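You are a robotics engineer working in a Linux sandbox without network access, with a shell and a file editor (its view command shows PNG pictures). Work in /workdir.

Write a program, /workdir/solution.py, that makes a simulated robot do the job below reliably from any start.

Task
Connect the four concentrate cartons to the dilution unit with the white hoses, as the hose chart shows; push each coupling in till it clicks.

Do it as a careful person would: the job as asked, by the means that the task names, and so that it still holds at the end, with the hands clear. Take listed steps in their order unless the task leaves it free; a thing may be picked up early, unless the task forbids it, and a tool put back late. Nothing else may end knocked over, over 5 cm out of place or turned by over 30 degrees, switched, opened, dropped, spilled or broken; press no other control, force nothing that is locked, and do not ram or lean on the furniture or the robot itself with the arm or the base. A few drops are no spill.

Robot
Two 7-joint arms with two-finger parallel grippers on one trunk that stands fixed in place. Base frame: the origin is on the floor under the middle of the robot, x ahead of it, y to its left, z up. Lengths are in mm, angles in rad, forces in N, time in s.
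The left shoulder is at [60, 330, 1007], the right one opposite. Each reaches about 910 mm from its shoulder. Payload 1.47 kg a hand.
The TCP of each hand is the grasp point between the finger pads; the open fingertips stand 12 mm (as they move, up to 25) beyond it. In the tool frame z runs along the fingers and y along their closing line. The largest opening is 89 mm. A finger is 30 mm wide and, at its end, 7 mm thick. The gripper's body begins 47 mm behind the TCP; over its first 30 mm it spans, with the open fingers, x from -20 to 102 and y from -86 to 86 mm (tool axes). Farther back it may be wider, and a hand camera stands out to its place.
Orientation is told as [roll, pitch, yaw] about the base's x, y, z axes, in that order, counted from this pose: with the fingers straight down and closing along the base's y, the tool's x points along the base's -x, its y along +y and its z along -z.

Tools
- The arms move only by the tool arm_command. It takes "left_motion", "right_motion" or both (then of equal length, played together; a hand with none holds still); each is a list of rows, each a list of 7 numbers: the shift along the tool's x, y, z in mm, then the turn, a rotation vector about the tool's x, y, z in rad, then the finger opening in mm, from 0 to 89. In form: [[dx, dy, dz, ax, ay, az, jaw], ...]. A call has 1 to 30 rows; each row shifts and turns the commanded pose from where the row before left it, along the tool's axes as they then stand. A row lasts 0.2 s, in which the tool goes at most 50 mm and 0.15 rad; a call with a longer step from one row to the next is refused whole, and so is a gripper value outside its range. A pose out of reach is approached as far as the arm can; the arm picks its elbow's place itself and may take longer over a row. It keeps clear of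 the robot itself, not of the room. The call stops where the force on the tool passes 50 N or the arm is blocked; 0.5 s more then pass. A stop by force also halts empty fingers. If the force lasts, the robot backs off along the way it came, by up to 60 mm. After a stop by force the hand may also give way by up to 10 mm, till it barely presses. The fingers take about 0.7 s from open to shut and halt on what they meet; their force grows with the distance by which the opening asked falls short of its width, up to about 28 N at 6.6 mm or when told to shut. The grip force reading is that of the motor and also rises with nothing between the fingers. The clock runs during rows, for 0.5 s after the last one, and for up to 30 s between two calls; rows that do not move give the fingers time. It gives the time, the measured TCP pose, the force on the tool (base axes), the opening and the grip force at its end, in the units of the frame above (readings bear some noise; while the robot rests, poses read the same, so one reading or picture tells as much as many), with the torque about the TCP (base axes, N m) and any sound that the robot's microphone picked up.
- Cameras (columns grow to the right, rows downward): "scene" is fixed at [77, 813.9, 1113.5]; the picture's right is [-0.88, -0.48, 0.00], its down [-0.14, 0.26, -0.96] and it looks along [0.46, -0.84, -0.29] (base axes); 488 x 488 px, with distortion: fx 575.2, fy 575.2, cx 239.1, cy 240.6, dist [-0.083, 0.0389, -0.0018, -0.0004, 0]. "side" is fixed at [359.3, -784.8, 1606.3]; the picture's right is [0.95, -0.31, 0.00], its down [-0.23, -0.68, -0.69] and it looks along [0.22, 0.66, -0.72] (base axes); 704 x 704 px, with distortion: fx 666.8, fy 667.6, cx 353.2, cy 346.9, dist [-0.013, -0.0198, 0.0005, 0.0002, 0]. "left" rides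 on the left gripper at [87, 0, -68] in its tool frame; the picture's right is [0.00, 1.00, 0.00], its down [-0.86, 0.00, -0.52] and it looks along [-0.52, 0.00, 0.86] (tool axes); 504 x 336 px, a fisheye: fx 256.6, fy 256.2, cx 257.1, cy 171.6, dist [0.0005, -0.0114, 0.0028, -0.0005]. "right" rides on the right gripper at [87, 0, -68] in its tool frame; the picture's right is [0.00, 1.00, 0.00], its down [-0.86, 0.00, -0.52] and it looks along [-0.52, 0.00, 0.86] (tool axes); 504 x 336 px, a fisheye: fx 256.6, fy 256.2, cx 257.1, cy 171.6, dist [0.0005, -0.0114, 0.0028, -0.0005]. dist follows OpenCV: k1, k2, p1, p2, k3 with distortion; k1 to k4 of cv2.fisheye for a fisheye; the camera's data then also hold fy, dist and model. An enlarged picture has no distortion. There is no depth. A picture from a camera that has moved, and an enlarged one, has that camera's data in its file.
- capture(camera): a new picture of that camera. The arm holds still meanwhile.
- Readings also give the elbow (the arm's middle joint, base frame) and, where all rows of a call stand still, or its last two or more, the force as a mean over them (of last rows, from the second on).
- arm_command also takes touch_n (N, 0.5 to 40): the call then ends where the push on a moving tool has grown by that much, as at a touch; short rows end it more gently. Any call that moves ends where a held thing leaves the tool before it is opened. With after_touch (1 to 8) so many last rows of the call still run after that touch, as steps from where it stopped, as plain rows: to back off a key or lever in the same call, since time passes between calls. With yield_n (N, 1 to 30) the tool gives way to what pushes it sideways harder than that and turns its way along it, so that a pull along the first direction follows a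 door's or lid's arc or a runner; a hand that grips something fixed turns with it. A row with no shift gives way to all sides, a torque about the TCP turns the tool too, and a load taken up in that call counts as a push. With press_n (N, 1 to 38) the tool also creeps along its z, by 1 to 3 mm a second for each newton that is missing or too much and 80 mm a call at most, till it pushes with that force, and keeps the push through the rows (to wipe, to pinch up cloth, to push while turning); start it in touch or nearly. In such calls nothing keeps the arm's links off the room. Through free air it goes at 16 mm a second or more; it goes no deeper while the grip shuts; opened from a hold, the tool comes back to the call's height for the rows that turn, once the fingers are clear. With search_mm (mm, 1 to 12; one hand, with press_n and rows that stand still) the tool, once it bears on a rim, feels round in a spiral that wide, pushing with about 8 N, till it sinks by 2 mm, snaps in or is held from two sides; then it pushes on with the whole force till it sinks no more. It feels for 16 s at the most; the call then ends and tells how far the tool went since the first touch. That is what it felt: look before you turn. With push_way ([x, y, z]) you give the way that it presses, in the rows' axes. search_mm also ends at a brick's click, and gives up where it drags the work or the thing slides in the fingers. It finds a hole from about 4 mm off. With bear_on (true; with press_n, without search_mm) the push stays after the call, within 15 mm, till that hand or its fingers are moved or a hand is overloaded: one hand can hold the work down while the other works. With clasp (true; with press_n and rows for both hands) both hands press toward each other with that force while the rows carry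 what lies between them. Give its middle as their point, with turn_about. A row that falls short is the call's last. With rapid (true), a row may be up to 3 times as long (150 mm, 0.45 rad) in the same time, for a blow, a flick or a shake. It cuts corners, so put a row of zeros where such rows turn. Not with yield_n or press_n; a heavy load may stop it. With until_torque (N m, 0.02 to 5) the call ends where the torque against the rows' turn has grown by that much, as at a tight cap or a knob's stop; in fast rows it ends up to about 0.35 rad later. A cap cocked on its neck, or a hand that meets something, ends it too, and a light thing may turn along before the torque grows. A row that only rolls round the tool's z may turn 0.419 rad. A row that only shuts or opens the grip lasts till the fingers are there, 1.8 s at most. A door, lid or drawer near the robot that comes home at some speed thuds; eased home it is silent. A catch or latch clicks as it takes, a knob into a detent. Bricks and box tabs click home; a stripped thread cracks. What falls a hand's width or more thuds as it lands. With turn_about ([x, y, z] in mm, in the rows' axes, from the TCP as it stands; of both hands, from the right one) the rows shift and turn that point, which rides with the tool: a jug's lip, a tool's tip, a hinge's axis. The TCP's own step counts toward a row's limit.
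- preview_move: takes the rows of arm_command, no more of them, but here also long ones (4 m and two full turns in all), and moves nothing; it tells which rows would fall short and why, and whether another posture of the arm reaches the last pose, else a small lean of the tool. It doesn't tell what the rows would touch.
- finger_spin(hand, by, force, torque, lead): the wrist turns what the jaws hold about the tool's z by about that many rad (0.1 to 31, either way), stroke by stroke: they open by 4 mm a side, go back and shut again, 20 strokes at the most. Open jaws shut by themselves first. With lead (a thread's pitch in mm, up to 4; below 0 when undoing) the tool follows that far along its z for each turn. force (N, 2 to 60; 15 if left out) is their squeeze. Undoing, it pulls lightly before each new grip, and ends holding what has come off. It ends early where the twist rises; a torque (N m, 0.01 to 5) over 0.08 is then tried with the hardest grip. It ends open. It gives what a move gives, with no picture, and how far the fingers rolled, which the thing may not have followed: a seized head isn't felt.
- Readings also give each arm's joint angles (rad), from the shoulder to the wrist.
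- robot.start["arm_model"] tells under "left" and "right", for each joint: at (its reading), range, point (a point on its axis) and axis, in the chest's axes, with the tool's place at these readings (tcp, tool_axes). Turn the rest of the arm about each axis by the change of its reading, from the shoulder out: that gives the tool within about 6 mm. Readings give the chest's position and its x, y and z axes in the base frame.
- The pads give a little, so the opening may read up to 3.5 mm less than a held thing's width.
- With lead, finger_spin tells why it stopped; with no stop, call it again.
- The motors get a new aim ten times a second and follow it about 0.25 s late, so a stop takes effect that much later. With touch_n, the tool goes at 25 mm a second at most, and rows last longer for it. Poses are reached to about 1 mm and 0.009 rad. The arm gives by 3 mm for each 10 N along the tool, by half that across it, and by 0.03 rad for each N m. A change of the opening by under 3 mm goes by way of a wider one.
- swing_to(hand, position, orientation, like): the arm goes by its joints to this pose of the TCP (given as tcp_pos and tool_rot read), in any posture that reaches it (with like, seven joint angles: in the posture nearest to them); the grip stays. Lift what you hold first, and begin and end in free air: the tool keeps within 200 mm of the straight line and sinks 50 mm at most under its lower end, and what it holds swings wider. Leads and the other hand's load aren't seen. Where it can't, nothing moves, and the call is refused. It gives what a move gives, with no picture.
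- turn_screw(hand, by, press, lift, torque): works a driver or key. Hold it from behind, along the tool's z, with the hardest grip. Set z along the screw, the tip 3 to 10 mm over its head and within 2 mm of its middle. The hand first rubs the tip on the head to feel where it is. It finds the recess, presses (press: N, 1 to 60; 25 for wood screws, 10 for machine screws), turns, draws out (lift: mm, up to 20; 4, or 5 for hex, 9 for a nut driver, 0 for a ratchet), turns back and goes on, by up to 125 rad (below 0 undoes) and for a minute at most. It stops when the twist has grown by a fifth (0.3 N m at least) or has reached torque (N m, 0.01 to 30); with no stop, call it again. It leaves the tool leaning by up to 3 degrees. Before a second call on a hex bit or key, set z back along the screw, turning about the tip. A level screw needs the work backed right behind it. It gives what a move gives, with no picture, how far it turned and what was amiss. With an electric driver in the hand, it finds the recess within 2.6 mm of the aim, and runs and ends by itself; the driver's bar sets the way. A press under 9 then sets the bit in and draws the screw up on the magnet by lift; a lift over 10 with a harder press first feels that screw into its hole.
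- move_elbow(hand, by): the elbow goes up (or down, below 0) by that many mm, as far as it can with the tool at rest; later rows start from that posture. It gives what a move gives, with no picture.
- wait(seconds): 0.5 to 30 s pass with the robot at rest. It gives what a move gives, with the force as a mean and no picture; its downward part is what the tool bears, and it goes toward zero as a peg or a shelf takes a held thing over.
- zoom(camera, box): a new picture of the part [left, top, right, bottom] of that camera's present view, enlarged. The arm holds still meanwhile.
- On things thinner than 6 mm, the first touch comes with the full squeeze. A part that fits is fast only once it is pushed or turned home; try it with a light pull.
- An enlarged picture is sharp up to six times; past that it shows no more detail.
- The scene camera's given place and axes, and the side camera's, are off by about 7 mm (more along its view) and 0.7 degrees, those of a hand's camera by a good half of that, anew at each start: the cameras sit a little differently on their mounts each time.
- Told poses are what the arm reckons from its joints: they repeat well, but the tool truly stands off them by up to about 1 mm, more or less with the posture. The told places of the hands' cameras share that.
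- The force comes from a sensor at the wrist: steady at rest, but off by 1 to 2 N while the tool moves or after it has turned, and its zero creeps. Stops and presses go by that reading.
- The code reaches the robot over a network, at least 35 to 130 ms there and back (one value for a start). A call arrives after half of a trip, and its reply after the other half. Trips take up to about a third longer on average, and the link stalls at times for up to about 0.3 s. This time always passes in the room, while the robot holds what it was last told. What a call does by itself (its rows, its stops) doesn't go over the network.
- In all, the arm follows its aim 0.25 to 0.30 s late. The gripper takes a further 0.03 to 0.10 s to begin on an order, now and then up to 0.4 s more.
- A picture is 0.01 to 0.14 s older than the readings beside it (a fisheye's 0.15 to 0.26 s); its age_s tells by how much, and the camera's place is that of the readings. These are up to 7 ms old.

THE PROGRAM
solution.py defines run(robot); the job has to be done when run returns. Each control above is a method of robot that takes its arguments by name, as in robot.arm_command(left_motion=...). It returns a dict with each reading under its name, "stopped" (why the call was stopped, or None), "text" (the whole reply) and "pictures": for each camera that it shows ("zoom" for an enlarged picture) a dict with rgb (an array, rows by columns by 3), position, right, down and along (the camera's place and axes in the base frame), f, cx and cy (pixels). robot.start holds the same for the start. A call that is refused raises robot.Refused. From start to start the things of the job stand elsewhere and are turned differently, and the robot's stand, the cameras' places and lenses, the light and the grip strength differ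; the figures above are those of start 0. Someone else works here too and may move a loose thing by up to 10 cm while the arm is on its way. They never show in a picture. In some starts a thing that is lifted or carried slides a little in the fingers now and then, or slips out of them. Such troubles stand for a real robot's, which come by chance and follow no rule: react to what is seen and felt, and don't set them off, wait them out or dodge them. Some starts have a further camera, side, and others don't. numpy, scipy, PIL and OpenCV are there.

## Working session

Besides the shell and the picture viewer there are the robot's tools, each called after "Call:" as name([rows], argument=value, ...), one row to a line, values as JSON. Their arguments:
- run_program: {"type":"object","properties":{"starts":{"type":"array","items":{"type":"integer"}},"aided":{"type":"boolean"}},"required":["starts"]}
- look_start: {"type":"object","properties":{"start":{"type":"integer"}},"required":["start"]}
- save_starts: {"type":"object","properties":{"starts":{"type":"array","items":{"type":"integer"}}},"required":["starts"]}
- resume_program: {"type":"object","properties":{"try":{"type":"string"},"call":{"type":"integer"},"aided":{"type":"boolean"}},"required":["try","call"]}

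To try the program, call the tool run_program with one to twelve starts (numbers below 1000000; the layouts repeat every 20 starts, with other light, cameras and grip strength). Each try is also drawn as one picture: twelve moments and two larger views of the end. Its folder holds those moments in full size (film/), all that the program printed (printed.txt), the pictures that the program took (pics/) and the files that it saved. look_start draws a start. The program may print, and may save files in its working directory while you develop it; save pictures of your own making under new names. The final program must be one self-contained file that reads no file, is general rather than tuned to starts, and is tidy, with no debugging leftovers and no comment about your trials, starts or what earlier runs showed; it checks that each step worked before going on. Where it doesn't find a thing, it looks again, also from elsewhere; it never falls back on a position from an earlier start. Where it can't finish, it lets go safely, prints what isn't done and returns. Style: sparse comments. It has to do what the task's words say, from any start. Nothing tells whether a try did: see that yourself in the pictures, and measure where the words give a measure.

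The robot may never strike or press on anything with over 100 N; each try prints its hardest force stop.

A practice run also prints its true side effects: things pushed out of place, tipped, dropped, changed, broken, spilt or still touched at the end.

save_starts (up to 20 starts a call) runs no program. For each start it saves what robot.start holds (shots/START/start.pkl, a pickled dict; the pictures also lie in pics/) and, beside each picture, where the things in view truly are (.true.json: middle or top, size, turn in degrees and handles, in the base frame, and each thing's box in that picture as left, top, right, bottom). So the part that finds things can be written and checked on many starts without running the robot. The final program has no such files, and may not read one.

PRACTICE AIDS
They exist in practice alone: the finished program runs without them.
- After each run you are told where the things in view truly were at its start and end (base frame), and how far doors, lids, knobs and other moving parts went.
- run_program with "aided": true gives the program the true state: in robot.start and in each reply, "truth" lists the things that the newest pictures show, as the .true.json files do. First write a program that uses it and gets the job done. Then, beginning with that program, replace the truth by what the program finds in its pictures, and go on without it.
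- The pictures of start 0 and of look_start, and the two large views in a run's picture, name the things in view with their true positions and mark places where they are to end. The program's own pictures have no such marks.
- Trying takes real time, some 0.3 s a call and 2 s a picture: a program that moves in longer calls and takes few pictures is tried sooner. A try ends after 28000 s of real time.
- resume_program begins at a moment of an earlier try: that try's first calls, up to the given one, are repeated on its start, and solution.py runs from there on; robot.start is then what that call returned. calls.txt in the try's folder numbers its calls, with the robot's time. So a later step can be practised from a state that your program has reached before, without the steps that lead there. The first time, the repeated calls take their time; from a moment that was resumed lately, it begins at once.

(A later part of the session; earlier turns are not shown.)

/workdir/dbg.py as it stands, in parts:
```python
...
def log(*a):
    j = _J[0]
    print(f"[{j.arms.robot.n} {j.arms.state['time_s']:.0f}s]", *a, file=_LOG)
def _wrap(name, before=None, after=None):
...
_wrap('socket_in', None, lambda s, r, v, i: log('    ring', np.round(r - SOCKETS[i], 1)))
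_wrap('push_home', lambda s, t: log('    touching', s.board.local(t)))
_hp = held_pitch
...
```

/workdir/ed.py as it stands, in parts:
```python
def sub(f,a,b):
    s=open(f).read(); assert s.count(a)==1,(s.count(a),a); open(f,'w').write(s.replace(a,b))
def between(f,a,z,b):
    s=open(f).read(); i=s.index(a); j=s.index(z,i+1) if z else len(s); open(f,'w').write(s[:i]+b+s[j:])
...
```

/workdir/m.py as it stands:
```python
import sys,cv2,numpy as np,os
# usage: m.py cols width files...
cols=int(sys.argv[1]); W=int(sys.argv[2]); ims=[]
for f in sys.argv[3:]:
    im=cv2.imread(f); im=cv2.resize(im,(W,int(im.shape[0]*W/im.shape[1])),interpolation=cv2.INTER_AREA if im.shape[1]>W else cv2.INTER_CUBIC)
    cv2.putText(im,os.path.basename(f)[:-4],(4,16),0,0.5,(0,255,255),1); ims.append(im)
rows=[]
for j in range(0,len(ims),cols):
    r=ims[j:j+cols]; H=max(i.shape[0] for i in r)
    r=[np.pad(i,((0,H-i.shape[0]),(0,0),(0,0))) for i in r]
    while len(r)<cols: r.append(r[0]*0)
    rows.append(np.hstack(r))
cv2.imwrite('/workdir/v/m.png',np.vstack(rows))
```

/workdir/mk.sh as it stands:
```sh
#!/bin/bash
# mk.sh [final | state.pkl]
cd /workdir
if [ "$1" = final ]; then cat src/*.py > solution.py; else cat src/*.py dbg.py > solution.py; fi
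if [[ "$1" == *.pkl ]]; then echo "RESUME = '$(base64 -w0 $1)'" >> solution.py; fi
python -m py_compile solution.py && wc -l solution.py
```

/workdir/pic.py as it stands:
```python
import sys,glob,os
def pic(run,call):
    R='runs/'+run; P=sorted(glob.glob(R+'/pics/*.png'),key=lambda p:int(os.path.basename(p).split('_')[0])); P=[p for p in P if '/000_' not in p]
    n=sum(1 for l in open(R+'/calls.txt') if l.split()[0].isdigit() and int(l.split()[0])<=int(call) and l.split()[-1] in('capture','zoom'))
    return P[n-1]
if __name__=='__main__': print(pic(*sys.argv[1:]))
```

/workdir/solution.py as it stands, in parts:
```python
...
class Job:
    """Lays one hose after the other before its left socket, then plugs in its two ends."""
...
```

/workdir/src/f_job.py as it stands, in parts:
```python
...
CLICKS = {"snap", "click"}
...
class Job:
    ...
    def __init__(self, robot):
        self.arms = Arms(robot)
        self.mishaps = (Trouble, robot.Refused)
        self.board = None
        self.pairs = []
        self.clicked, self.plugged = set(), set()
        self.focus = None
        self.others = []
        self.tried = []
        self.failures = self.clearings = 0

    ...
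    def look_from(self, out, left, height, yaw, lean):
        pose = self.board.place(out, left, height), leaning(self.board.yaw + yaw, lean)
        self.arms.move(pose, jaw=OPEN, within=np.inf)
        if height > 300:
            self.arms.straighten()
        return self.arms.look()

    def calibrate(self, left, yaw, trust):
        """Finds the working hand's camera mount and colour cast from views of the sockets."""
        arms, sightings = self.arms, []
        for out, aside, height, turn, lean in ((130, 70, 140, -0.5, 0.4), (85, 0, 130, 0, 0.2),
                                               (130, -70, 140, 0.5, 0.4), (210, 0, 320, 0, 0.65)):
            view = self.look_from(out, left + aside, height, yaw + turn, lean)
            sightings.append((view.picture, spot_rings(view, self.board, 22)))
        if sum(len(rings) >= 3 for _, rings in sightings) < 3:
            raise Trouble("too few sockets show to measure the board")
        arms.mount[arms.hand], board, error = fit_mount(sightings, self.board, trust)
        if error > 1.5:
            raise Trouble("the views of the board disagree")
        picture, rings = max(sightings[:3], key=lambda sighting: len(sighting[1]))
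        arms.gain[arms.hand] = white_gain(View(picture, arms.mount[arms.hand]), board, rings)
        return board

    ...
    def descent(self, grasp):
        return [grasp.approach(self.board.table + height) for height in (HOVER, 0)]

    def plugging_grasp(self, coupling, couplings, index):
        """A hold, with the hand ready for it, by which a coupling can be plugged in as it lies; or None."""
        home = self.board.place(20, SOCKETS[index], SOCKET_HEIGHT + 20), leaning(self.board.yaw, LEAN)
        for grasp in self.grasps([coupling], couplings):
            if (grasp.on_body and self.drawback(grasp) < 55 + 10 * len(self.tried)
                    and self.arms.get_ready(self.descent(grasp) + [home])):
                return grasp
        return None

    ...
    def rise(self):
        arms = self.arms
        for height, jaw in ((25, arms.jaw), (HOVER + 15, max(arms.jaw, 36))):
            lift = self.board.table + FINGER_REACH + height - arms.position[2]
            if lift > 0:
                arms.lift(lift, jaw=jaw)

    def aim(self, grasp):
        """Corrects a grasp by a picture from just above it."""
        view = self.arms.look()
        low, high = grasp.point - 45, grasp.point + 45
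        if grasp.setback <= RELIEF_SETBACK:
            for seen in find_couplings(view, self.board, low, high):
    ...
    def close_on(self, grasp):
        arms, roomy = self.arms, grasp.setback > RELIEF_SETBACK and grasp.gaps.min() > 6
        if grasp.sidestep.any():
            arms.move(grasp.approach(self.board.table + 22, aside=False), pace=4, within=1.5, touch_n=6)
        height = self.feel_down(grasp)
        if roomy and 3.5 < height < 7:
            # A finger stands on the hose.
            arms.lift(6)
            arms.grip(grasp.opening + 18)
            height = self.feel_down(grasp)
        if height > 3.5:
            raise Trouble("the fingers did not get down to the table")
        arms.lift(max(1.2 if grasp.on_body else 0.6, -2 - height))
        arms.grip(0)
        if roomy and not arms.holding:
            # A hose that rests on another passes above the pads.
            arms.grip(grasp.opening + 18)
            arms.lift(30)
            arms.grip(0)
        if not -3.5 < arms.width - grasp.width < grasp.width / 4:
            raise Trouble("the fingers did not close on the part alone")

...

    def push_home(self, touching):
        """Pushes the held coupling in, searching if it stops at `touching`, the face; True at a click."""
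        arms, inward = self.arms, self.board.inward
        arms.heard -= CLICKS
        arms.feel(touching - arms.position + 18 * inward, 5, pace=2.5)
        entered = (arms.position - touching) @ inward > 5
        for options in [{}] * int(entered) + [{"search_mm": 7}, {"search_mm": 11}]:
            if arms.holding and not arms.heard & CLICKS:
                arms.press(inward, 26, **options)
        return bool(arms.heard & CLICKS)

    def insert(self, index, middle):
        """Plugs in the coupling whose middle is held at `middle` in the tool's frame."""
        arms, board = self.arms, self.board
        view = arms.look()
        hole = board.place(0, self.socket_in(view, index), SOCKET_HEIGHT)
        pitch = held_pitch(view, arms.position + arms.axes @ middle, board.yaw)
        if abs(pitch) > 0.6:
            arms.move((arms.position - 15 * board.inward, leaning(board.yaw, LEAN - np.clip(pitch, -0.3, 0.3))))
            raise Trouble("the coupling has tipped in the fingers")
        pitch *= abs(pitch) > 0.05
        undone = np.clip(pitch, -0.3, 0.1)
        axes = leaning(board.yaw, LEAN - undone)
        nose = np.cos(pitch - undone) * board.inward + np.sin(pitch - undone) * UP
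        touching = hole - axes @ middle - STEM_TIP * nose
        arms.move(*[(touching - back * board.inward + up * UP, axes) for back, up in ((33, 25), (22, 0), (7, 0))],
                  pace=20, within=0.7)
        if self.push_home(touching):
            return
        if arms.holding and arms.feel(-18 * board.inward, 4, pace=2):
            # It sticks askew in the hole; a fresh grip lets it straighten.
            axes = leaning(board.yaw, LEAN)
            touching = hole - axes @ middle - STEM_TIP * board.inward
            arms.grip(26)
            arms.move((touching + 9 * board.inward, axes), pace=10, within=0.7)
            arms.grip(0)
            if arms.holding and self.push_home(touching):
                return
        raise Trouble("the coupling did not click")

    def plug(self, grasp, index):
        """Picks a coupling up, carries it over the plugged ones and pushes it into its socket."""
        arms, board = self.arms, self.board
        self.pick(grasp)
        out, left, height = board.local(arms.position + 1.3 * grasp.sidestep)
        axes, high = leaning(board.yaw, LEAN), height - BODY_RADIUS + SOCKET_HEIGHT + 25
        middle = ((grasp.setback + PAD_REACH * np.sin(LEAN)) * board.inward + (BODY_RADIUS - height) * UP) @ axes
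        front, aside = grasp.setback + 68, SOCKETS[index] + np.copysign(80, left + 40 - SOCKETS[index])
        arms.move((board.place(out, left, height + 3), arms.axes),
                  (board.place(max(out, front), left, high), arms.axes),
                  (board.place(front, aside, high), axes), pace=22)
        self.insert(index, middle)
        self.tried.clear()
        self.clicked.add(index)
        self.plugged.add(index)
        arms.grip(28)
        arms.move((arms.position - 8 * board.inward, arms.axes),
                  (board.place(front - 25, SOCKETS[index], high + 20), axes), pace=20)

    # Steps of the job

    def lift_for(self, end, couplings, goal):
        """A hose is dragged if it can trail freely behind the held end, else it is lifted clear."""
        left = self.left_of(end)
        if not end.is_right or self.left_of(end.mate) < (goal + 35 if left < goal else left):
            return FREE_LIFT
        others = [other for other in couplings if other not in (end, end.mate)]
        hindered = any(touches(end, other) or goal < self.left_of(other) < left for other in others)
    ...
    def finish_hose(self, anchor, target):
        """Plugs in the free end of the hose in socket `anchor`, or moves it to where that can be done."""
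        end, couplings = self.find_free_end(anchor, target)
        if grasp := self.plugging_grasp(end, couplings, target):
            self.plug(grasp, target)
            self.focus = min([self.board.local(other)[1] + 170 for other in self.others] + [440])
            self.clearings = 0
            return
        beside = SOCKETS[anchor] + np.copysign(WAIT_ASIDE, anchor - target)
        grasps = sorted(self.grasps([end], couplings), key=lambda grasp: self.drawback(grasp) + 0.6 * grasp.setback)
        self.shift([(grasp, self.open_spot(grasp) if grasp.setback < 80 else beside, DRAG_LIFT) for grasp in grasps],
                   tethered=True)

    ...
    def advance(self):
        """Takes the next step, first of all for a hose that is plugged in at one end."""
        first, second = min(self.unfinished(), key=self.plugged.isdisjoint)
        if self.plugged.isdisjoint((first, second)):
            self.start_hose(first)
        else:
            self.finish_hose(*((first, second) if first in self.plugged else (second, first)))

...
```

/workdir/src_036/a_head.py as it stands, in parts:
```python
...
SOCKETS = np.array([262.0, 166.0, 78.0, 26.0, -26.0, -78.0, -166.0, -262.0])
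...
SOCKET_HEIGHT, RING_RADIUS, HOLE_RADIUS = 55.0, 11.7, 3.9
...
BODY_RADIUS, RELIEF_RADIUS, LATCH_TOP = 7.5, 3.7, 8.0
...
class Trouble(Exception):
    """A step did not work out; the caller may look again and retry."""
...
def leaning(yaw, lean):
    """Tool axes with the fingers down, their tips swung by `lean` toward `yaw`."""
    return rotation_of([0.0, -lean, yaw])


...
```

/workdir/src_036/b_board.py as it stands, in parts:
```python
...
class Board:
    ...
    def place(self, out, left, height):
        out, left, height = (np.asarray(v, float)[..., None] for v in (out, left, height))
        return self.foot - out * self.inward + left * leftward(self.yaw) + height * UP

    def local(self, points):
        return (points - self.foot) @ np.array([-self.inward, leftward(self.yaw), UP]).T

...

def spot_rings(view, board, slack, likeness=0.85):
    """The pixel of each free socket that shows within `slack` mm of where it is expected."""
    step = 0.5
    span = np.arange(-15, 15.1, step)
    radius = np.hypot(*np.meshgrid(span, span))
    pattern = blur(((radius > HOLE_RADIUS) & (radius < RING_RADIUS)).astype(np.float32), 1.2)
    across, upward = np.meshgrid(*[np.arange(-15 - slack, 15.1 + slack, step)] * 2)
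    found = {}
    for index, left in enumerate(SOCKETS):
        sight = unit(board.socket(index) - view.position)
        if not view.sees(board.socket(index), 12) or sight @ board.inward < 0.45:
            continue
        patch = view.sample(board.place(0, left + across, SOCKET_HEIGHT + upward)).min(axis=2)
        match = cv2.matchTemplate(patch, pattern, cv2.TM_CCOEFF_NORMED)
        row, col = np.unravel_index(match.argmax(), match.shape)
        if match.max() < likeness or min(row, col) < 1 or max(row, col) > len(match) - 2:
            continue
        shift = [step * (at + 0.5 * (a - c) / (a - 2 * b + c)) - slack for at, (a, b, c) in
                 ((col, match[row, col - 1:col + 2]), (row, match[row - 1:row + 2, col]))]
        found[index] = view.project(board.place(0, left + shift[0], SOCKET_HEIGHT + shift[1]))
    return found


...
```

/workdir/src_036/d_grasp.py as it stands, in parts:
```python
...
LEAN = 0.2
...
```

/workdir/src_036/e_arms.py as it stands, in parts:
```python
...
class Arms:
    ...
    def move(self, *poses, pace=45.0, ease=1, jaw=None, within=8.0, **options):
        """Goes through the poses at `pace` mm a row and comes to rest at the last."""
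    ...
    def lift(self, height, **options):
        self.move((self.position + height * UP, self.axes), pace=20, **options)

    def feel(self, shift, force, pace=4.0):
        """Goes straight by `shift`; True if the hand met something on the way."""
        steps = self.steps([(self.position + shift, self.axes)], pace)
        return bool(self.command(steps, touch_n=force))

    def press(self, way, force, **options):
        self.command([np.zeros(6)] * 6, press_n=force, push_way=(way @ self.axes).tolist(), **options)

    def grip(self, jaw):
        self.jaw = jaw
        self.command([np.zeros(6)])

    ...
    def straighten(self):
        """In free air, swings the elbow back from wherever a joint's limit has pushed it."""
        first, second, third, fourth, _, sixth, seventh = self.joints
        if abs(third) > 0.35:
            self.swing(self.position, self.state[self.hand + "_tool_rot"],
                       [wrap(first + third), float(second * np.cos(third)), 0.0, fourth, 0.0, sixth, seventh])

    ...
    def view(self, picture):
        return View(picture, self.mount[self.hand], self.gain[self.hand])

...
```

```bash
cd /workdir && python m.py 3 540 $(for c in 298 302 311 321 322 359; do python pic.py 038_start104 $c; done); ls runs/038_start104/film
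```

```text
00_0s.png
01_39s.png
02_82s.png
03_143s.png
04_206s.png
05_287s.png
06_404s.png
07_559s.png
08_730s.png
09_899s.png
10_1051s.png
11_1195s.png
```

View /workdir/v/m.png

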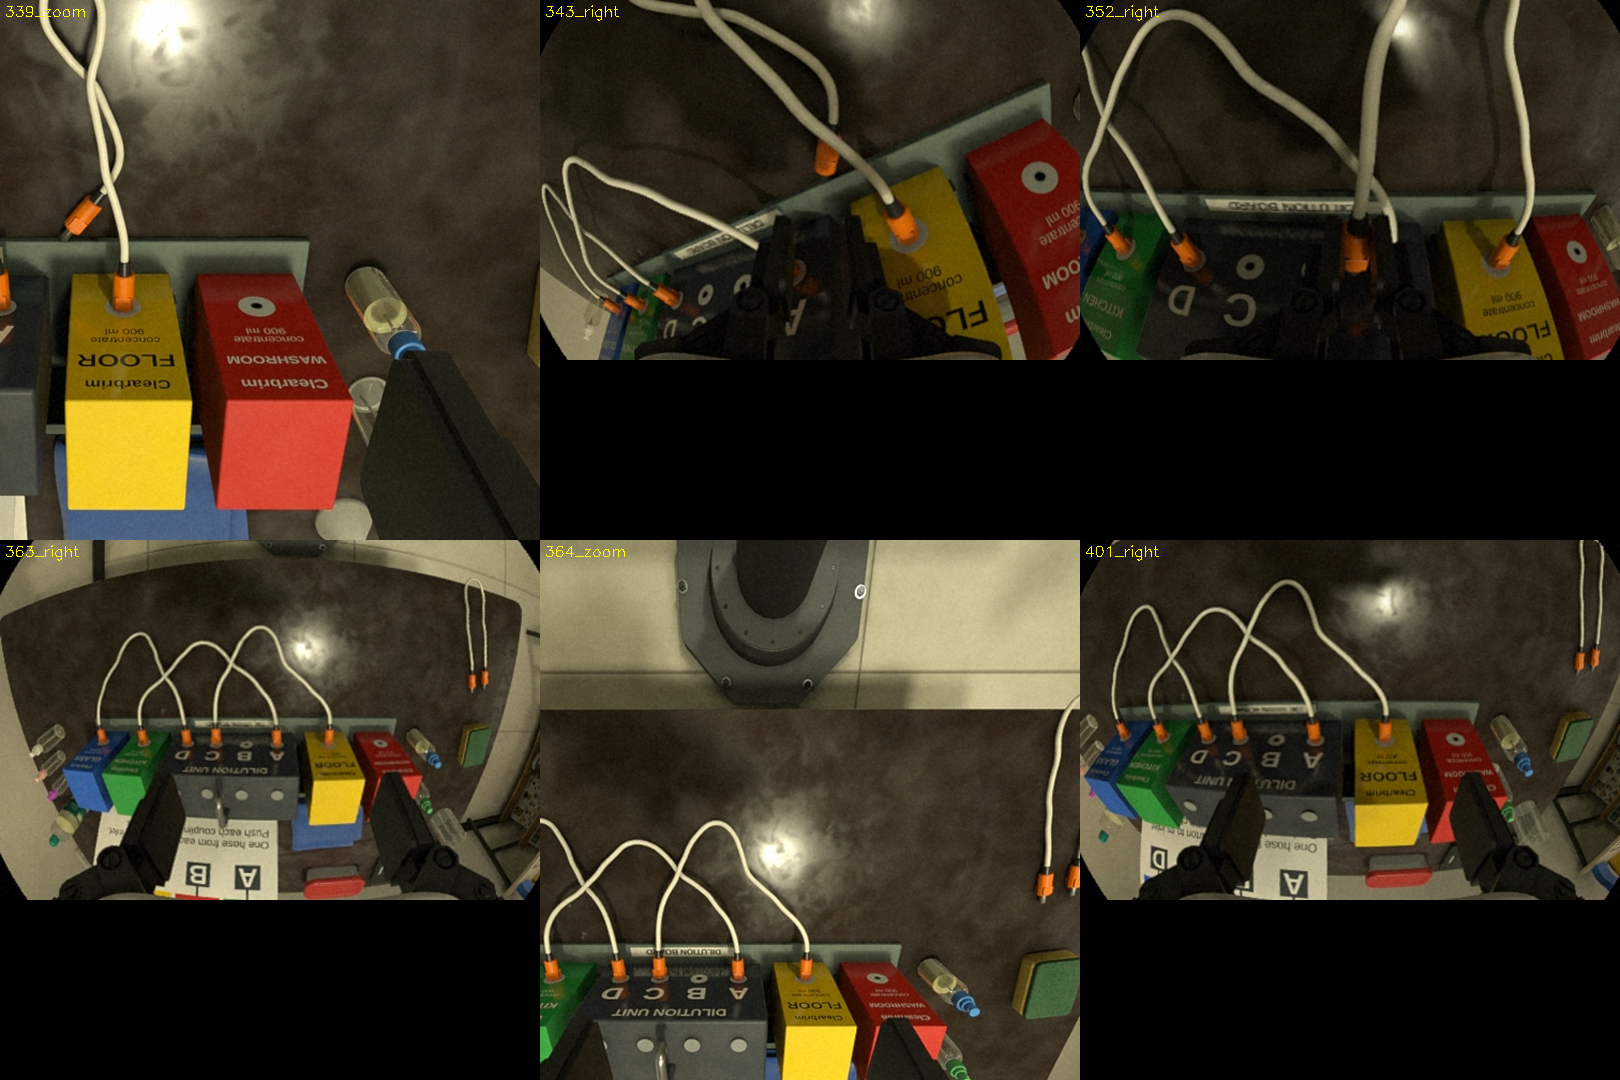

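```bash
cd /workdir && cat ed.py && cat > t.py <<'EOF'
from ed import *
between(F, '''        arms, sightings = self.arms, []
''', '''        arms.mount[arms.hand], board, error''', '''        arms = self.arms
        views = [self.look_from(out, left + aside - 35 * self.failures, height, yaw + turn, lean)
                 for out, aside, height, turn, lean in ((130, 70, 140, -0.5, 0.4), (85, 0, 130, 0, 0.2),
                                                        (130, -70, 140, 0.5, 0.4), (210, 0, 320, 0, 0.65))]
        for likeness in (0.85, 0.78, 0.7):
            sightings = [(view.picture, spot_rings(view, self.board, 22, likeness)) for view in views]
            if sum(len(rings) >= 3 for _, rings in sightings) >= 3:
                break
        else:
            raise Trouble("too few sockets show to measure the board")
''')
sub(B, 'def spot_rings(view, board, slack, likeness=0.85):', 'def spot_rings(view, board, slack, likeness):')
sub(F, 'arms.lift(max(1.2 if grasp.on_body else 0.6, -2 - height))', 'arms.lift(np.clip(1.2 if grasp.on_body else 0.6, -2 - height, 2.4 - height))')
sub(F, '''        self.focus = None
''', '''        self.focus = self.stuck = None
''')
between(F, '    def push_home(self, touching):', '    def insert(', '''    def push_home(self, index, touching):
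        """Pushes the held coupling in till it clicks, searching if it stops at `touching`, the face."""
        arms, inward = self.arms, self.board.inward
        arms.heard -= CLICKS
        self.clicked.discard(index)
        arms.feel(touching - arms.position + 18 * inward, 5, pace=2.5)
        entered = (arms.position - touching) @ inward > 5
        for options in [{}] * int(entered) + [{"search_mm": 7}, {"search_mm": 11}]:
            if arms.holding and not arms.heard & CLICKS:
                arms.press(inward, 26, **options)
        if not arms.heard & CLICKS:
            if arms.holding and arms.feel(-18 * inward, 4, pace=2):
                arms.grip(28)
            self.stuck = None if arms.holding else index
            raise Trouble("the coupling did not click")
        self.stuck = None
        self.tried.clear()
        self.clicked.add(index)
        self.plugged.add(index)
        arms.grip(28)
        arms.move((arms.position - 8 * inward, arms.axes), self.before_socket(index, 53, 66), pace=20)

    def reseat(self, index):
        """Feels for a coupling that was left at its socket without a click; a fresh grip lets it straighten."""
        arms = self.arms
        arms.move(self.before_socket(index, 29, 60), pace=20, jaw=36, within=1.0)
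        arms.move(self.before_socket(index, 29, 17), pace=4, within=0.7, touch_n=8)
        arms.grip(0)
        if arms.width < 2 * BODY_RADIUS - 3.5:
            self.stuck = None
            arms.grip(28)
            raise Trouble("the coupling has dropped from its socket")
        self.push_home(index, arms.position - 9 * self.board.inward)

''')
between(F, '''        if self.push_home(touching):
            return
        if arms.holding and''', '    def plug(self', '''        self.push_home(index, touching)

''')
between(F, '''        self.insert(index, middle)
''', '    # Steps of the job', '''        self.insert(index, middle)

''')
sub(F, '''    def plugging_grasp(self''', '''    def before_socket(self, index, out, up):
        return self.board.place(out, SOCKETS[index], SOCKET_HEIGHT + up), leaning(self.board.yaw, LEAN)

    def plugging_grasp(self''')
sub(F, '''        home = self.board.place(20, SOCKETS[index], SOCKET_HEIGHT + 20), leaning(self.board.yaw, LEAN)
''', '')
sub(F, 'self.descent(grasp) + [home]', 'self.descent(grasp) + [self.before_socket(index, 20, 20)]')
sub(F, '''            self.plug(grasp, target)
            self.focus = min([self.board.local(other)[1] + 170 for other in self.others] + [440])
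            self.clearings = 0
''', '''            self.focus = min([self.board.local(other)[1] + 170 for other in self.others] + [440])
            self.clearings = 0
            self.plug(grasp, target)
''')
sub(F, '''        if self.plugged.isdisjoint((first, second)):
''', '''        if self.stuck is not None:
            self.reseat(self.stuck)
        elif self.plugged.isdisjoint((first, second)):
''')
sub('dbg.py', "_wrap('push_home', lambda s, t:", "_wrap('reseat', lambda s, i: log('  reseat', i)); _wrap('push_home', lambda s, i, t:")
EOF
python t.py && ./mk.sh && sed -n '/def calibrate/,/return board/p;/def socket_in/,/# Steps of/p' src/f_job.py; cat drop.py
```

```text
def sub(f,a,b):
    s=open(f).read(); assert s.count(a)==1,(s.count(a),a); open(f,'w').write(s.replace(a,b))
def between(f,a,z,b):
    s=open(f).read(); i=s.index(a); j=s.index(z,i+1) if z else len(s); open(f,'w').write(s[:i]+b+s[j:])
A,B,C,D,E,F=['/workdir/src/'+n+'.py' for n in ('a_head','b_board','c_hoses','d_grasp','e_arms','f_job')]
1388 solution.py
    def calibrate(self, left, yaw, trust):
        """Finds the working hand's camera mount and colour cast from views of the sockets."""
        arms = self.arms
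        views = [self.look_from(out, left + aside - 35 * self.failures, height, yaw + turn, lean)
                 for out, aside, height, turn, lean in ((130, 70, 140, -0.5, 0.4), (85, 0, 130, 0, 0.2),
                                                        (130, -70, 140, 0.5, 0.4), (210, 0, 320, 0, 0.65))]
        for likeness in (0.85, 0.78, 0.7):
            sightings = [(view.picture, spot_rings(view, self.board, 22, likeness)) for view in views]
            if sum(len(rings) >= 3 for _, rings in sightings) >= 3:
                break
        else:
            raise Trouble("too few sockets show to measure the board")
        arms.mount[arms.hand], board, error = fit_mount(sightings, self.board, trust)
        if error > 1.5:
            raise Trouble("the views of the board disagree")
        picture, rings = max(sightings[:3], key=lambda sighting: len(sighting[1]))
        arms.gain[arms.hand] = white_gain(View(picture, arms.mount[arms.hand]), board, rings)
        return board
    def socket_in(self, view, index):
        """Where along the board a socket shows from close by."""
        rings = spot_rings(view, self.board, 6, likeness=0.7)
        if index not in rings:
            return SOCKETS[index]
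        return self.board.local(view.on_plane(rings[index], self.board.foot, self.board.inward))[1]

    def push_home(self, index, touching):
        """Pushes the held coupling in till it clicks, searching if it stops at `touching`, the face."""
        arms, inward = self.arms, self.board.inward
        arms.heard -= CLICKS
        self.clicked.discard(index)
        arms.feel(touching - arms.position + 18 * inward, 5, pace=2.5)
        entered = (arms.position - touching) @ inward > 5
        for options in [{}] * int(entered) + [{"search_mm": 7}, {"search_mm": 11}]:
            if arms.holding and not arms.heard & CLICKS:
                arms.press(inward, 26, **options)
        if not arms.heard & CLICKS:
            if arms.holding and arms.feel(-18 * inward, 4, pace=2):
                arms.grip(28)
            self.stuck = None if arms.holding else index
            raise Trouble("the coupling did not click")
        self.stuck = None
        self.tried.clear()
        self.clicked.add(index)
        self.plugged.add(index)
        arms.grip(28)
        arms.move((arms.position - 8 * inward, arms.axes), self.before_socket(index, 53, 66), pace=20)

    def reseat(self, index):
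        """Feels for a coupling that was left at its socket without a click; a fresh grip lets it straighten."""
        arms = self.arms
        arms.move(self.before_socket(index, 29, 60), pace=20, jaw=36, within=1.0)
        arms.move(self.before_socket(index, 29, 17), pace=4, within=0.7, touch_n=8)
        arms.grip(0)
        if arms.width < 2 * BODY_RADIUS - 3.5:
            self.stuck = None
            arms.grip(28)
            raise Trouble("the coupling has dropped from its socket")
        self.push_home(index, arms.position - 9 * self.board.inward)

    def insert(self, index, middle):
        """Plugs in the coupling whose middle is held at `middle` in the tool's frame."""
        arms, board = self.arms, self.board
        view = arms.look()
        hole = board.place(0, self.socket_in(view, index), SOCKET_HEIGHT)
        pitch = held_pitch(view, arms.position + arms.axes @ middle, board.yaw)
        if abs(pitch) > 0.6:
            arms.move((arms.position - 15 * board.inward, leaning(board.yaw, LEAN - np.clip(pitch, -0.3, 0.3))))
            raise Trouble("the coupling has tipped in the fingers")
        pitch *= abs(pitch) > 0.05
        undone = np.clip(pitch, -0.3, 0.1)
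        axes = leaning(board.yaw, LEAN - undone)
        nose = np.cos(pitch - undone) * board.inward + np.sin(pitch - undone) * UP
        touching = hole - axes @ middle - STEM_TIP * nose
        arms.move(*[(touching - back * board.inward + up * UP, axes) for back, up in ((33, 25), (22, 0), (7, 0))],
                  pace=20, within=0.7)
        self.push_home(index, touching)

    def plug(self, grasp, index):
        """Picks a coupling up, carries it over the plugged ones and pushes it into its socket."""
        arms, board = self.arms, self.board
        self.pick(grasp)
        out, left, height = board.local(arms.position + 1.3 * grasp.sidestep)
        axes, high = leaning(board.yaw, LEAN), height - BODY_RADIUS + SOCKET_HEIGHT + 25
        middle = ((grasp.setback + PAD_REACH * np.sin(LEAN)) * board.inward + (BODY_RADIUS - height) * UP) @ axes
        front, aside = grasp.setback + 68, SOCKETS[index] + np.copysign(80, left + 40 - SOCKETS[index])
        arms.move((board.place(out, left, height + 3), arms.axes),
                  (board.place(max(out, front), left, high), arms.axes),
                  (board.place(front, aside, high), axes), pace=22)
        self.insert(index, middle)

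    # Steps of the job
_dropped = set()
_ins = Job.insert
def _ins2(s, index, middle):
    if index in (6, 4, 3) and index not in _dropped:
        _dropped.add(index); log('  DROP'); s.arms.grip(40); s.arms.look(); raise Trouble('dropped on purpose')
    return _ins(s, index, middle)
Job.insert = _ins2
```

```bash
cd /workdir && ./mk.sh runs/038_start104/state_318.pkl && cat > stuck.py <<'EOF'
_left = set()
_ph = Job.push_home
def _ph2(s, index, touching):
    if index not in _left and index != 4:
        _left.add(index); log('  LEAVE')
        s.arms.feel(touching - s.arms.position + (6 + index % 2 * 3) * s.board.inward, 5, pace=2.5); s.arms.grip(28)
        s.stuck = index; raise Trouble('left on purpose')
    return _ph(s, index, touching)
Job.push_home = _ph2
EOF
cat stuck.py >> solution.py; cat >> solution.py <<'EOF'
_g0 = Job.get_bearings
def _g1(s): _g0(s); s.stuck = 4
Job.get_bearings = _g1
EOF
```

```text
1389 solution.py
```

Call:
resume_program(try="038_start104", call=318)

```text
start 104: the program ran to its end; ended at 1219 s after 499 calls; force stops 14, the hardest at 76 N; side effects: blue sprayer tipped; mixer unit tipped; mixer red tipped; mixer green tipped; mixer red on the floor; mixer hose a on the floor; picture: runs/039_start104/film.png
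truly, at the start (base frame, mm): white suction hose middle [582.0, 350.0, 734.0]; orange hose coupling middle [678.0, 299.0, 737.0], turned -106.0 degrees; orange hose coupling middle [668.0, 262.0, 737.0], turned -106.0 degrees; white suction hose middle [421.0, 309.0, 734.0]; orange hose coupling middle [533.0, 355.0, 737.0], turned -80.0 degrees; orange hose coupling middle [543.0, 318.0, 737.0], turned -76.0 degrees; white suction hose middle [356.0, 241.0, 731.0]; orange hose coupling middle [473.0, 232.0, 738.0], turned 90.0 degrees; orange hose coupling middle [469.0, 209.0, 739.0], turned 70.0 degrees; white suction hose middle [455.0, 174.0, 734.0]; orange hose coupling middle [574.0, 197.0, 737.0], turned -88.0 degrees; orange hose coupling middle [575.0, 158.0, 737.0], turned -88.0 degrees; sponge middle [690.0, 370.0, 746.0]; blue spray button middle [670.0, 200.0, 837.0], slid to -0.0 (shut 0.0, open 5.0); blue spray head middle [670.0, 200.0, 805.0], turned 0.0 degrees; blue-topped spray bottle middle [670.0, 200.0, 776.0], turned 0.0 degrees
truly, at the end (base frame, mm): white suction hose middle [343.0, -73.0, 693.0]; orange hose coupling middle [302.0, -141.0, 524.0], turned -9.0 degrees; orange hose coupling middle [501.0, -5.0, 785.0], turned 99.0 degrees; white suction hose middle [277.0, -404.0, 26.0]; orange hose coupling middle [277.0, -328.0, 38.0], turned -120.0 degrees; orange hose coupling middle [400.0, -353.0, 11.0], turned -29.0 degrees; white suction hose middle [294.0, -362.0, 615.0]; orange hose coupling middle [384.0, -369.0, 772.0], turned -147.0 degrees; orange hose coupling middle [244.0, -312.0, 426.0], turned -57.0 degrees; white suction hose middle [449.0, -363.0, 778.0]; orange hose coupling middle [452.0, -283.0, 836.0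], turned -100.0 degrees; orange hose coupling middle [589.0, -423.0, 784.0], turned -82.0 degrees; green concentrate carton middle [438.0, -407.0, 773.0], turned 56.0 degrees; blue concentrate carton middle [647.0, -415.0, 813.0], turned -82.0 degrees; white spray button middle [662.0, -605.0, 839.0], slid to -0.0 (shut 0.0, open 5.0); dilution unit middle [521.0, -219.0, 782.0], turned -105.0 degrees
truly, parts that move: blue spray button slides from 0 (shut) to 5 (open) mm: -0 at the start, -0 to -0 on the way, -0 at the end; white spray button slides from 0 (shut) to 5 (open) mm: -0 at the start, -0 to -0 on the way, -0 at the end; dip tube of the white head turns from -32 (shut) to 32 (open) degrees: -0.1 at the start, -0.1 to -0.1 on the way, -0.1 at the end; dip tube of the blue head turns from -32 (shut) to 32 (open) degrees: -0.1 at the start, -0.1 to -0.1 on the way, -0.1 at the end; green spray button slides from 0 (shut) to 5 (open) mm: -0 at the start, -0 to -0 on the way, -0 at the end
Not connected: inlet D and carton 4
Not connected: inlet A and carton 3
Not connected: carton 2 and inlet C
Not connected: carton 1 and inlet B
plugged 0
```

```bash
cd /workdir && cut -c1-170 runs/039_start104/log.txt | grep -A9 -E "reseat|LEAVE" | head -70
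```

```text
[1 519s]   reseat 4
[3 520s]     cmd r {'touch_n': 8} [ 28.6 -26.1  72.2] F [-0.1, 0.0, 0.1] w 36.0  None
[4 524s]     shut 15.1
[4 524s]     touching [ 37.5 -26.5  72.7]
[5 524s]     cmd r {'touch_n': 5} [ 28.3 -26.4  73. ] F [0.1, -0.7, 0.1] w 15.1  stopped in row 3 (right hand): the force on the tool changed by as muc
[6 526s]     cmd r {'press_n': 26} [ 24.3 -26.3  72.8] F [-26.1, -4.8, 12.4] w 15.1 snap None
[9 532s] STEP (0,) [1, 2, 4, 5, 6, 7]
[14 536s]   survey r 208 (111,480,13° 0.87 R) (121,516,10° 0.86 L)
[14 536s]   shift [(214, 14.0)]
[16 540s]   pick l (111,480,13° 0.87 R) 8.0 [6.5 6.5] ss0 
--
[48 590s]   LEAVE
[49 590s]     cmd r {'touch_n': 5} [ 32.7 262.2  76.1] F [-2.7, -1.1, 1.0] w 14.8  None
[50 592s]   !! plug Trouble('left on purpose')
[50 592s]   let_go [ 32.7 262.2  76.1] 27.5
[51 594s]   reseat 0
[53 594s]     cmd r {'touch_n': 8} [ 28.  261.3  72.6] F [0.0, 0.1, -0.1] w 35.7  None
[54 597s]     cmd r {'touch_n': 8} [ 29.  261.5  72.4] F [0.0, -0.1, 0.2] w 35.7  None
[55 600s]     shut 14.8
[55 600s]     touching [ 38.6 261.9  71.1]
[56 600s]     cmd r {'touch_n': 5} [ 27.7 262.2  71.3] F [-0.2, 2.5, 0.0] w 14.8  stopped in row 4 (right hand): the force on the tool changed by as muc
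[57 602s]     cmd r {'press_n': 26} [ 23.1 262.7  71. ] F [-24.2, -7.0, 3.9] w 15.1  None
[58 604s]     cmd r {'press_n': 26, 'search_mm': 7} [ 23.2 261.2  71.3] F [-3.4, -2.0, 2.6] w 15.1  None
[59 620s]     cmd r {'press_n': 26, 'search_mm': 11} [ 21.8 260.8  71.9] F [-8.3, 2.5, 0.2] w 14.8  None
[60 637s]     cmd r {'touch_n': 4} [ 22.8 259.4  71.9] F [-3.5, -1.5, 0.5] w 14.8  stopped in row 3 (right hand): the force on the tool changed by as muc
--
[62 642s]   reseat 0
[64 642s]     cmd r {'touch_n': 8} [ 28.8 261.5  72.1] F [0.1, 0.1, 0.1] w 35.7  None
[65 647s]     shut 14.8
[65 647s]     touching [ 37.9 261.1  72.1]
[66 647s]     cmd r {'touch_n': 5} [ 28.5 261.5  72.1] F [1.4, 1.1, -0.1] w 14.8  stopped in row 3 (right hand): the force on the tool changed by as muc
[67 648s]     cmd r {'press_n': 26} [ 24.3 262.6  69.9] F [-24.5, -8.3, 6.0] w 14.8  None
[68 650s]     cmd r {'press_n': 26, 'search_mm': 7} [ 23.4 260.3  71.8] F [-10.8, -1.0, 2.9] w 14.8  None
[69 667s]     cmd r {'press_n': 26, 'search_mm': 11} [ 22.4 260.   71.6] F [-5.4, -3.9, 3.8] w 14.8  None
[70 683s]     cmd r {'touch_n': 4} [ 22.6 260.1  71.6] F [-1.9, -2.0, 2.3] w 14.8  stopped in row 4 (right hand): the force on the tool changed by as muc
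[71 686s]   !! push_home Trouble('the coupling did not click')
--
[72 687s]   reseat 0
[74 688s]     cmd r {'touch_n': 8} [ 29.3 262.6  72.2] F [-0.2, 0.0, 0.1] w 35.7  None
[75 692s]     shut 14.8
[75 692s]     touching [ 38.3 262.1  72. ]
[76 692s]     cmd r {'touch_n': 5} [ 29.3 262.2  72.1] F [0.2, -0.5, -0.1] w 14.8  stopped in row 3 (right hand): the force on the tool changed by as muc
[77 694s]     cmd r {'press_n': 26} [ 23.7 262.5  72.3] F [-26.7, -12.8, 8.4] w 14.8 snap None
[80 700s] STEP (0, 3) [0, 1, 2, 4, 5, 6, 7]
[86 704s]   survey r 242 (48,214,-3° 0.88 ?)
[87 704s]   plug 3
[87 704s]   pick r (48,214,-3° 0.88 ?) 8.0 [6.5 6.5] ss0 
--
[100 724s]   LEAVE
[101 724s]     cmd r {'touch_n': 5} [34.3 29.1 75.1] F [-0.3, 0.3, 0.1] w 14.8  stopped in row 7 (right hand): the force on the tool changed by as muc
[102 727s]   !! plug Trouble('left on purpose')
[102 727s]   let_go [34.2 29.  76.2] 27.5
[103 728s]   reseat 3
[105 729s]     cmd r {'touch_n': 8} [28.2 26.1 71.2] F [0.0, 0.0, 0.2] w 35.7  None
[106 732s]     cmd r {'touch_n': 8} [29.6 26.4 72.5] F [0.0, 0.0, 0.0] w 35.7  None
[107 733s]     cmd r {'touch_n': 8} [28.4 26.3 71.4] F [0.1, -0.1, -0.1] w 35.7  None
[108 736s]     shut 0.0
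[109 736s]   !! reseat Trouble('the coupling has dropped from its socket')
[109 736s]   let_go [28.4 26.3 71.4] 28.1
[110 738s] STEP (0, 3) [0, 1, 2, 4, 5, 6, 7]
[115 742s]   survey r 242 (42,23,-53° 0.78 ?)
[115 742s]   shift [(50, 14.0)]
[116 742s]   pick r (42,23,-53° 0.78 ?) 45.5 [6.5 6.5] ss14 
[119 747s]     aim [-4.8 -3.7  0. ] 0.0
[121 749s]     cmd r {'touch_n': 6} [74.5 55.6 47.6] F [-1.0, -1.0, 0.0] w 18.0  None
[122 751s]     cmd r {'touch_n': 6} [74.  55.3 29.1] F [0.2, -0.9, 1.3] w 18.3  None
[123 753s]     cmd r {'touch_n': 6} [73.3 55.7 25.8] F [0.0, -0.8, 2.2] w 18.3  stopped in row 7 (right hand): the force on the tool changed by as muc
```

```bash
cd /workdir && awk -F'[][ ]' '$2>=123 && $2<=215' runs/039_start104/log.txt | cut -c1-190 | head -60; ls runs/039_start104/film
```

```text
[123 753s]     cmd r {'touch_n': 6} [73.3 55.7 25.8] F [0.0, -0.8, 2.2] w 18.3  stopped in row 7 (right hand): the force on the tool changed by as muc
[125 757s]     shut 3.2
[125 757s]     held 3.2 [74.1 55.7 26. ]
[126 757s]     cmd r {'touch_n': 5} [127.4  48.8  39.3] F [2.0, -0.8, 0.0] w 3.2  None
[127 763s]     cmd r {'touch_n': 5} [110.8  49.7  39. ] F [0.3, -0.3, -0.3] w 3.2  None
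[127 765s]   let_go [110.8  49.7  39. ] 3.2
[128 765s]     cmd r {'touch_n': 3} [110.8  50.   29.6] F [1.6, 0.0, 0.2] w 3.2  None
[131 770s] STEP (0, 3) [0, 1, 2, 4, 5, 6, 7]
[132 770s]     cmd r {} [205.9 241.8 420.7] F [0.8, 0.3, -1.2] w 88.7 pop None
[136 774s]   survey r 242 (125,66,134° 0.59 ?)
[141 778s]   survey r 66 (120,105,130° 0.63 ?)
[146 785s]   survey l 242
[151 789s]   survey l 66 (188,-81,-165° 0.64 ?)
[156 792s]   survey l 242
[162 801s]   survey r 66 (282,-88,72° 0.84 ?) (187,-13,67° 0.67 ?)
[167 806s]   survey r 242
[172 810s]   survey r 66 (99,-73,135° 0.59 ?) (88,-67,110° 0.60 ?) (121,158,67° 0.59 ?) (142,162,-30° 0.62 ?)
[173 810s]   plug 3
[173 810s]   pick r (142,162,-30° 0.62 ?) 8.0 [6.5 6.5] ss0 
[174 810s]     cmd r {} [150.5 163.8 115. ] F [-0.5, -1.5, 3.7] w 28.4  stopped in row 6 (right hand): the force on the tool passed its limit 
[174 815s]   !! pick Trouble('stopped in row 6 (right hand): the force on the tool passed its limit at 50 N (the readings are from after the stop); the commanded pose is now the measured one
[174 815s]   let_go [150.5 163.8 115. ] 28.4
[181 823s]   check []
[181 823s] STEP (5,) []
[187 829s]   survey l 440 (2,171,-3° 0.63 ?)
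[187 829s]   shift [(-96, 355.0)]
[191 840s]   pick r (2,171,-3° 0.63 ?) 135.5 [6.5 6.5] ss0 INW
[192 840s]     cmd r {} [123.7  97.3 118.6] F [-3.1, -1.9, 3.7] w 18.0  stopped in row 14 (right hand): the force on the tool passed its limit
[192 844s]   !! pick Trouble('stopped in row 14 (right hand): the force on the tool passed its limit at 56 N (the readings are from after the stop); the commanded pose is now the measured on
[192 844s]   let_go [123.7  97.3 118.6] 18.0
[192 844s] STEP (5,) []
[199 858s]   survey l 440
[204 862s]   survey l 440
[209 866s]   survey l 60 (79,2,-25° 0.56 ?) (197,7,112° 0.55 ?) (106,160,-26° 0.60 ?)
[209 866s]   shift [(-96, 355.0)]
[212 872s]   pick r (79,2,-25° 0.56 ?) 145.5 [5.1 6.5] ss0 
[213 872s]     cmd r {} [151.  103.7 116.8] F [-2.4, -4.3, 2.8] w 20.0  stopped in row 13 (right hand): the force on the tool passed its limit
[213 876s]   !! pick Trouble('stopped in row 13 (right hand): the force on the tool passed its limit at 50 N (the readings are from after the stop); the commanded pose is now the measured on
[213 876s]   let_go [151.  103.7 116.8] 20.0
[213 876s] STEP (5,) []
00_0s.png
01_39s.png
02_82s.png
03_143s.png
04_206s.png
05_287s.png
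06_404s.png
07_557s.png
08_741s.png
09_919s.png
10_1075s.png
11_1219s.png
```

```bash
cd /workdir && head -3 runs/039_start104/calls.txt; ls runs/039_start104/pics | grep png | sort -n | tr '\n' ' ' | cut -c1-900; sed -n '440,456p' runs/039_start104/calls.txt
```

```text
1 1.1 s wait
2 2.5 s arm_command
3 9.4 s swing_to
374_right.png 375_zoom.png 376_zoom.png 381_left.png 395_left.png 396_zoom.png 397_zoom.png 402_right.png 411_right.png 451_right.png 452_zoom.png 453_zoom.png 457_right.png 466_right.png 481_right.png 482_zoom.png 483_zoom.png 487_right.png 502_right.png 503_zoom.png 504_zoom.png 507_right.png 508_zoom.png 509_zoom.png 514_left.png 515_zoom.png 518_left.png 519_zoom.png 520_zoom.png 523_left.png 524_zoom.png 525_zoom.png 529_right.png 530_zoom.png 531_zoom.png 534_right.png 535_zoom.png 536_zoom.png 539_right.png 540_zoom.png 541_zoom.png 547_right.png 551_right.png 555_left.png 556_zoom.png 557_zoom.png 568_left.png 569_zoom.png 573_left.png 574_zoom.png 577_left.png 578_zoom.png 579_zoom.png 588_left.png 589_zoom.png 592_left.png 593_zoom.png 598_right.png 599_zoom.png 600_zoom.png 610_left.png 611_zoom.png 614_left.png 615_zoom.png 621_right.png 622_zoom.png 623_zoom.png 629_right.pn
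440 752.6 s arm_command
441 754.8 s arm_command
442 755.8 s arm_command
443 756.8 s arm_command
444 763.4 s arm_command
445 765.4 s arm_command
446 766.5 s arm_command
447 767.5 s arm_command
448 768.7 s arm_command
449 770.3 s arm_command
450 772.9 s arm_command
451 774.2 s wait
452 774.3 s capture
453 774.3 s zoom
454 774.4 s zoom
455 776.6 s arm_command
456 777.9 s wait
```

```bash
cd /workdir && P=runs/039_start104/pics; python m.py 2 640 $P/483_zoom.png $P/487_right.png $P/502_right.png $P/507_right.png
```

```text
(no output)
```

View /workdir/v/m.png

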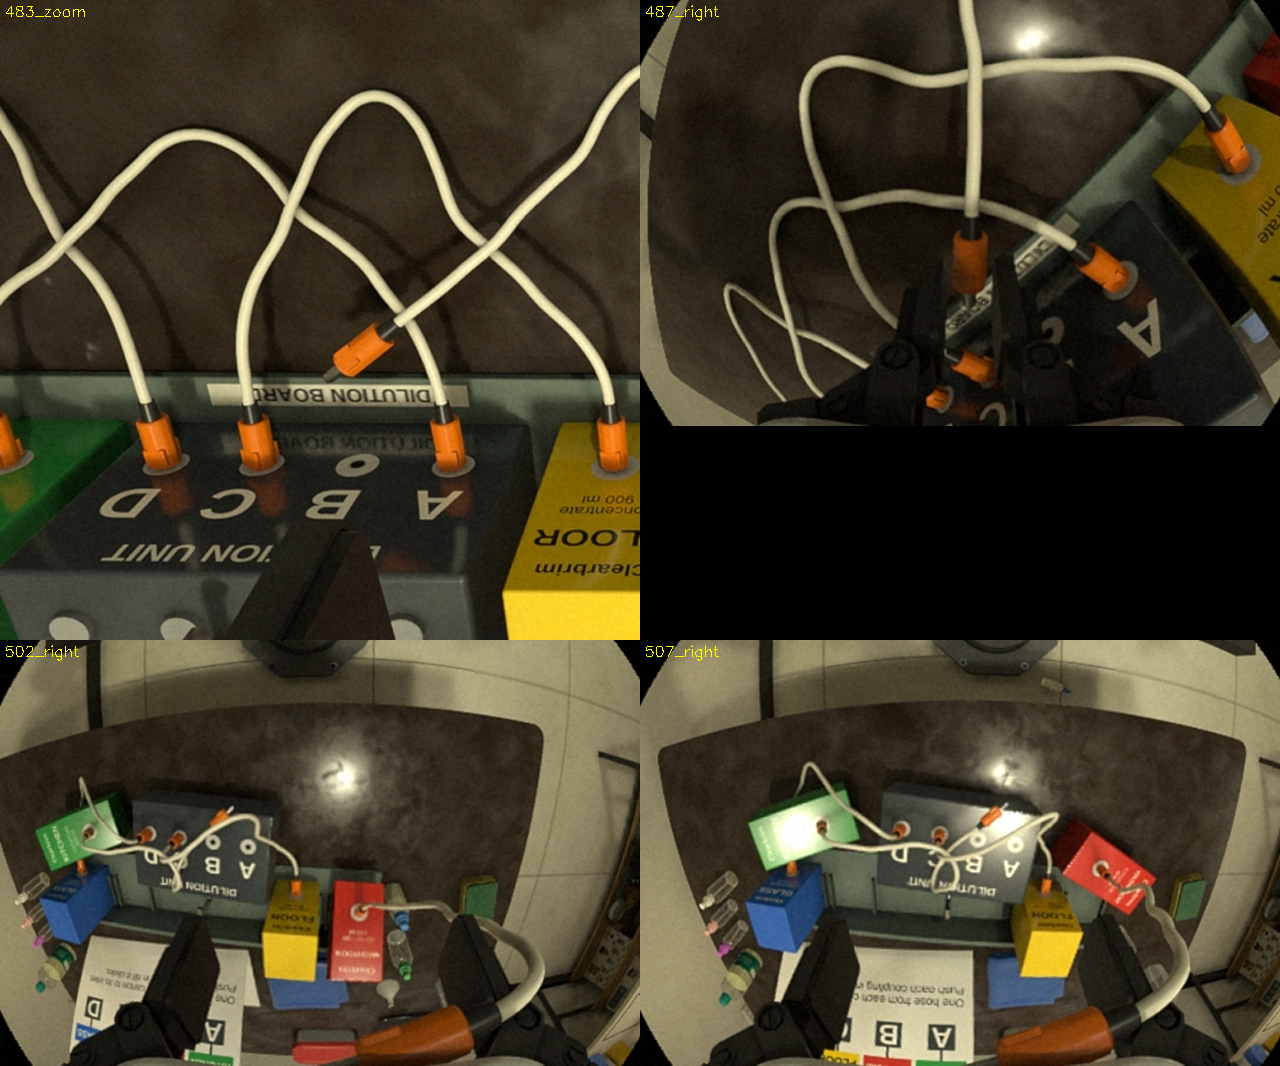

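```bash
cd /workdir && grep -h "held thing left" runs/0[23]*/log.txt | grep cmd | sed 's/stopped in//; s/(.*//' | cut -c1-130 | head -50; ls -d runs/0[23]* | wc -l
```

```text
[225 383s]     cmd r {} [154.9 287.6 102.6] F [0.9, 0.5, 0.2] w 0.0   row 9 
[78 125s]     cmd r {} [142.9  31.5 101.2] F [1.0, 0.9, 0.6] w 0.0   row 9 
[104 174s]     cmd r {} [  76.4 -164.1  103. ] F [-0.7, -1.1, 0.2] w 0.0   row 9 
[145 247s]     cmd r {} [  77.1 -180.8  101.5] F [-0.2, -0.3, 0.2] w 0.0   row 11 
[77 119s]     cmd r {} [120.1  20.7 100.7] F [-0.6, -0.1, -0.3] w 0.0   row 11 
[244 414s]     cmd r {} [142.8 274.1 101.2] F [0.7, 0.6, 0.5] w 0.0   row 10 
[80 119s]     cmd r {} [146.8  20.3 101.2] F [-0.4, 0.2, -0.4] w 0.0   row 8 
[316 501s]     cmd r {'press_n': 26, 'search_mm': 7} [ 19.3 -34.3  90.2] F [0.0, -0.3, 0.2] w 0.0   row 6 
[243 406s]     cmd r {} [ 77.4   9.  100.1] F [0.0, -1.1, 0.4] w 0.0   row 8 
[262 428s]     cmd r {} [ 81.6 -19.5 100.8] F [0.7, -2.6, -0.1] w 0.0   row 9 
[151 251s]     cmd r {} [113.8 174.4 101.1] F [-0.9, -0.3, -0.1] w 0.0   row 12 
63
```

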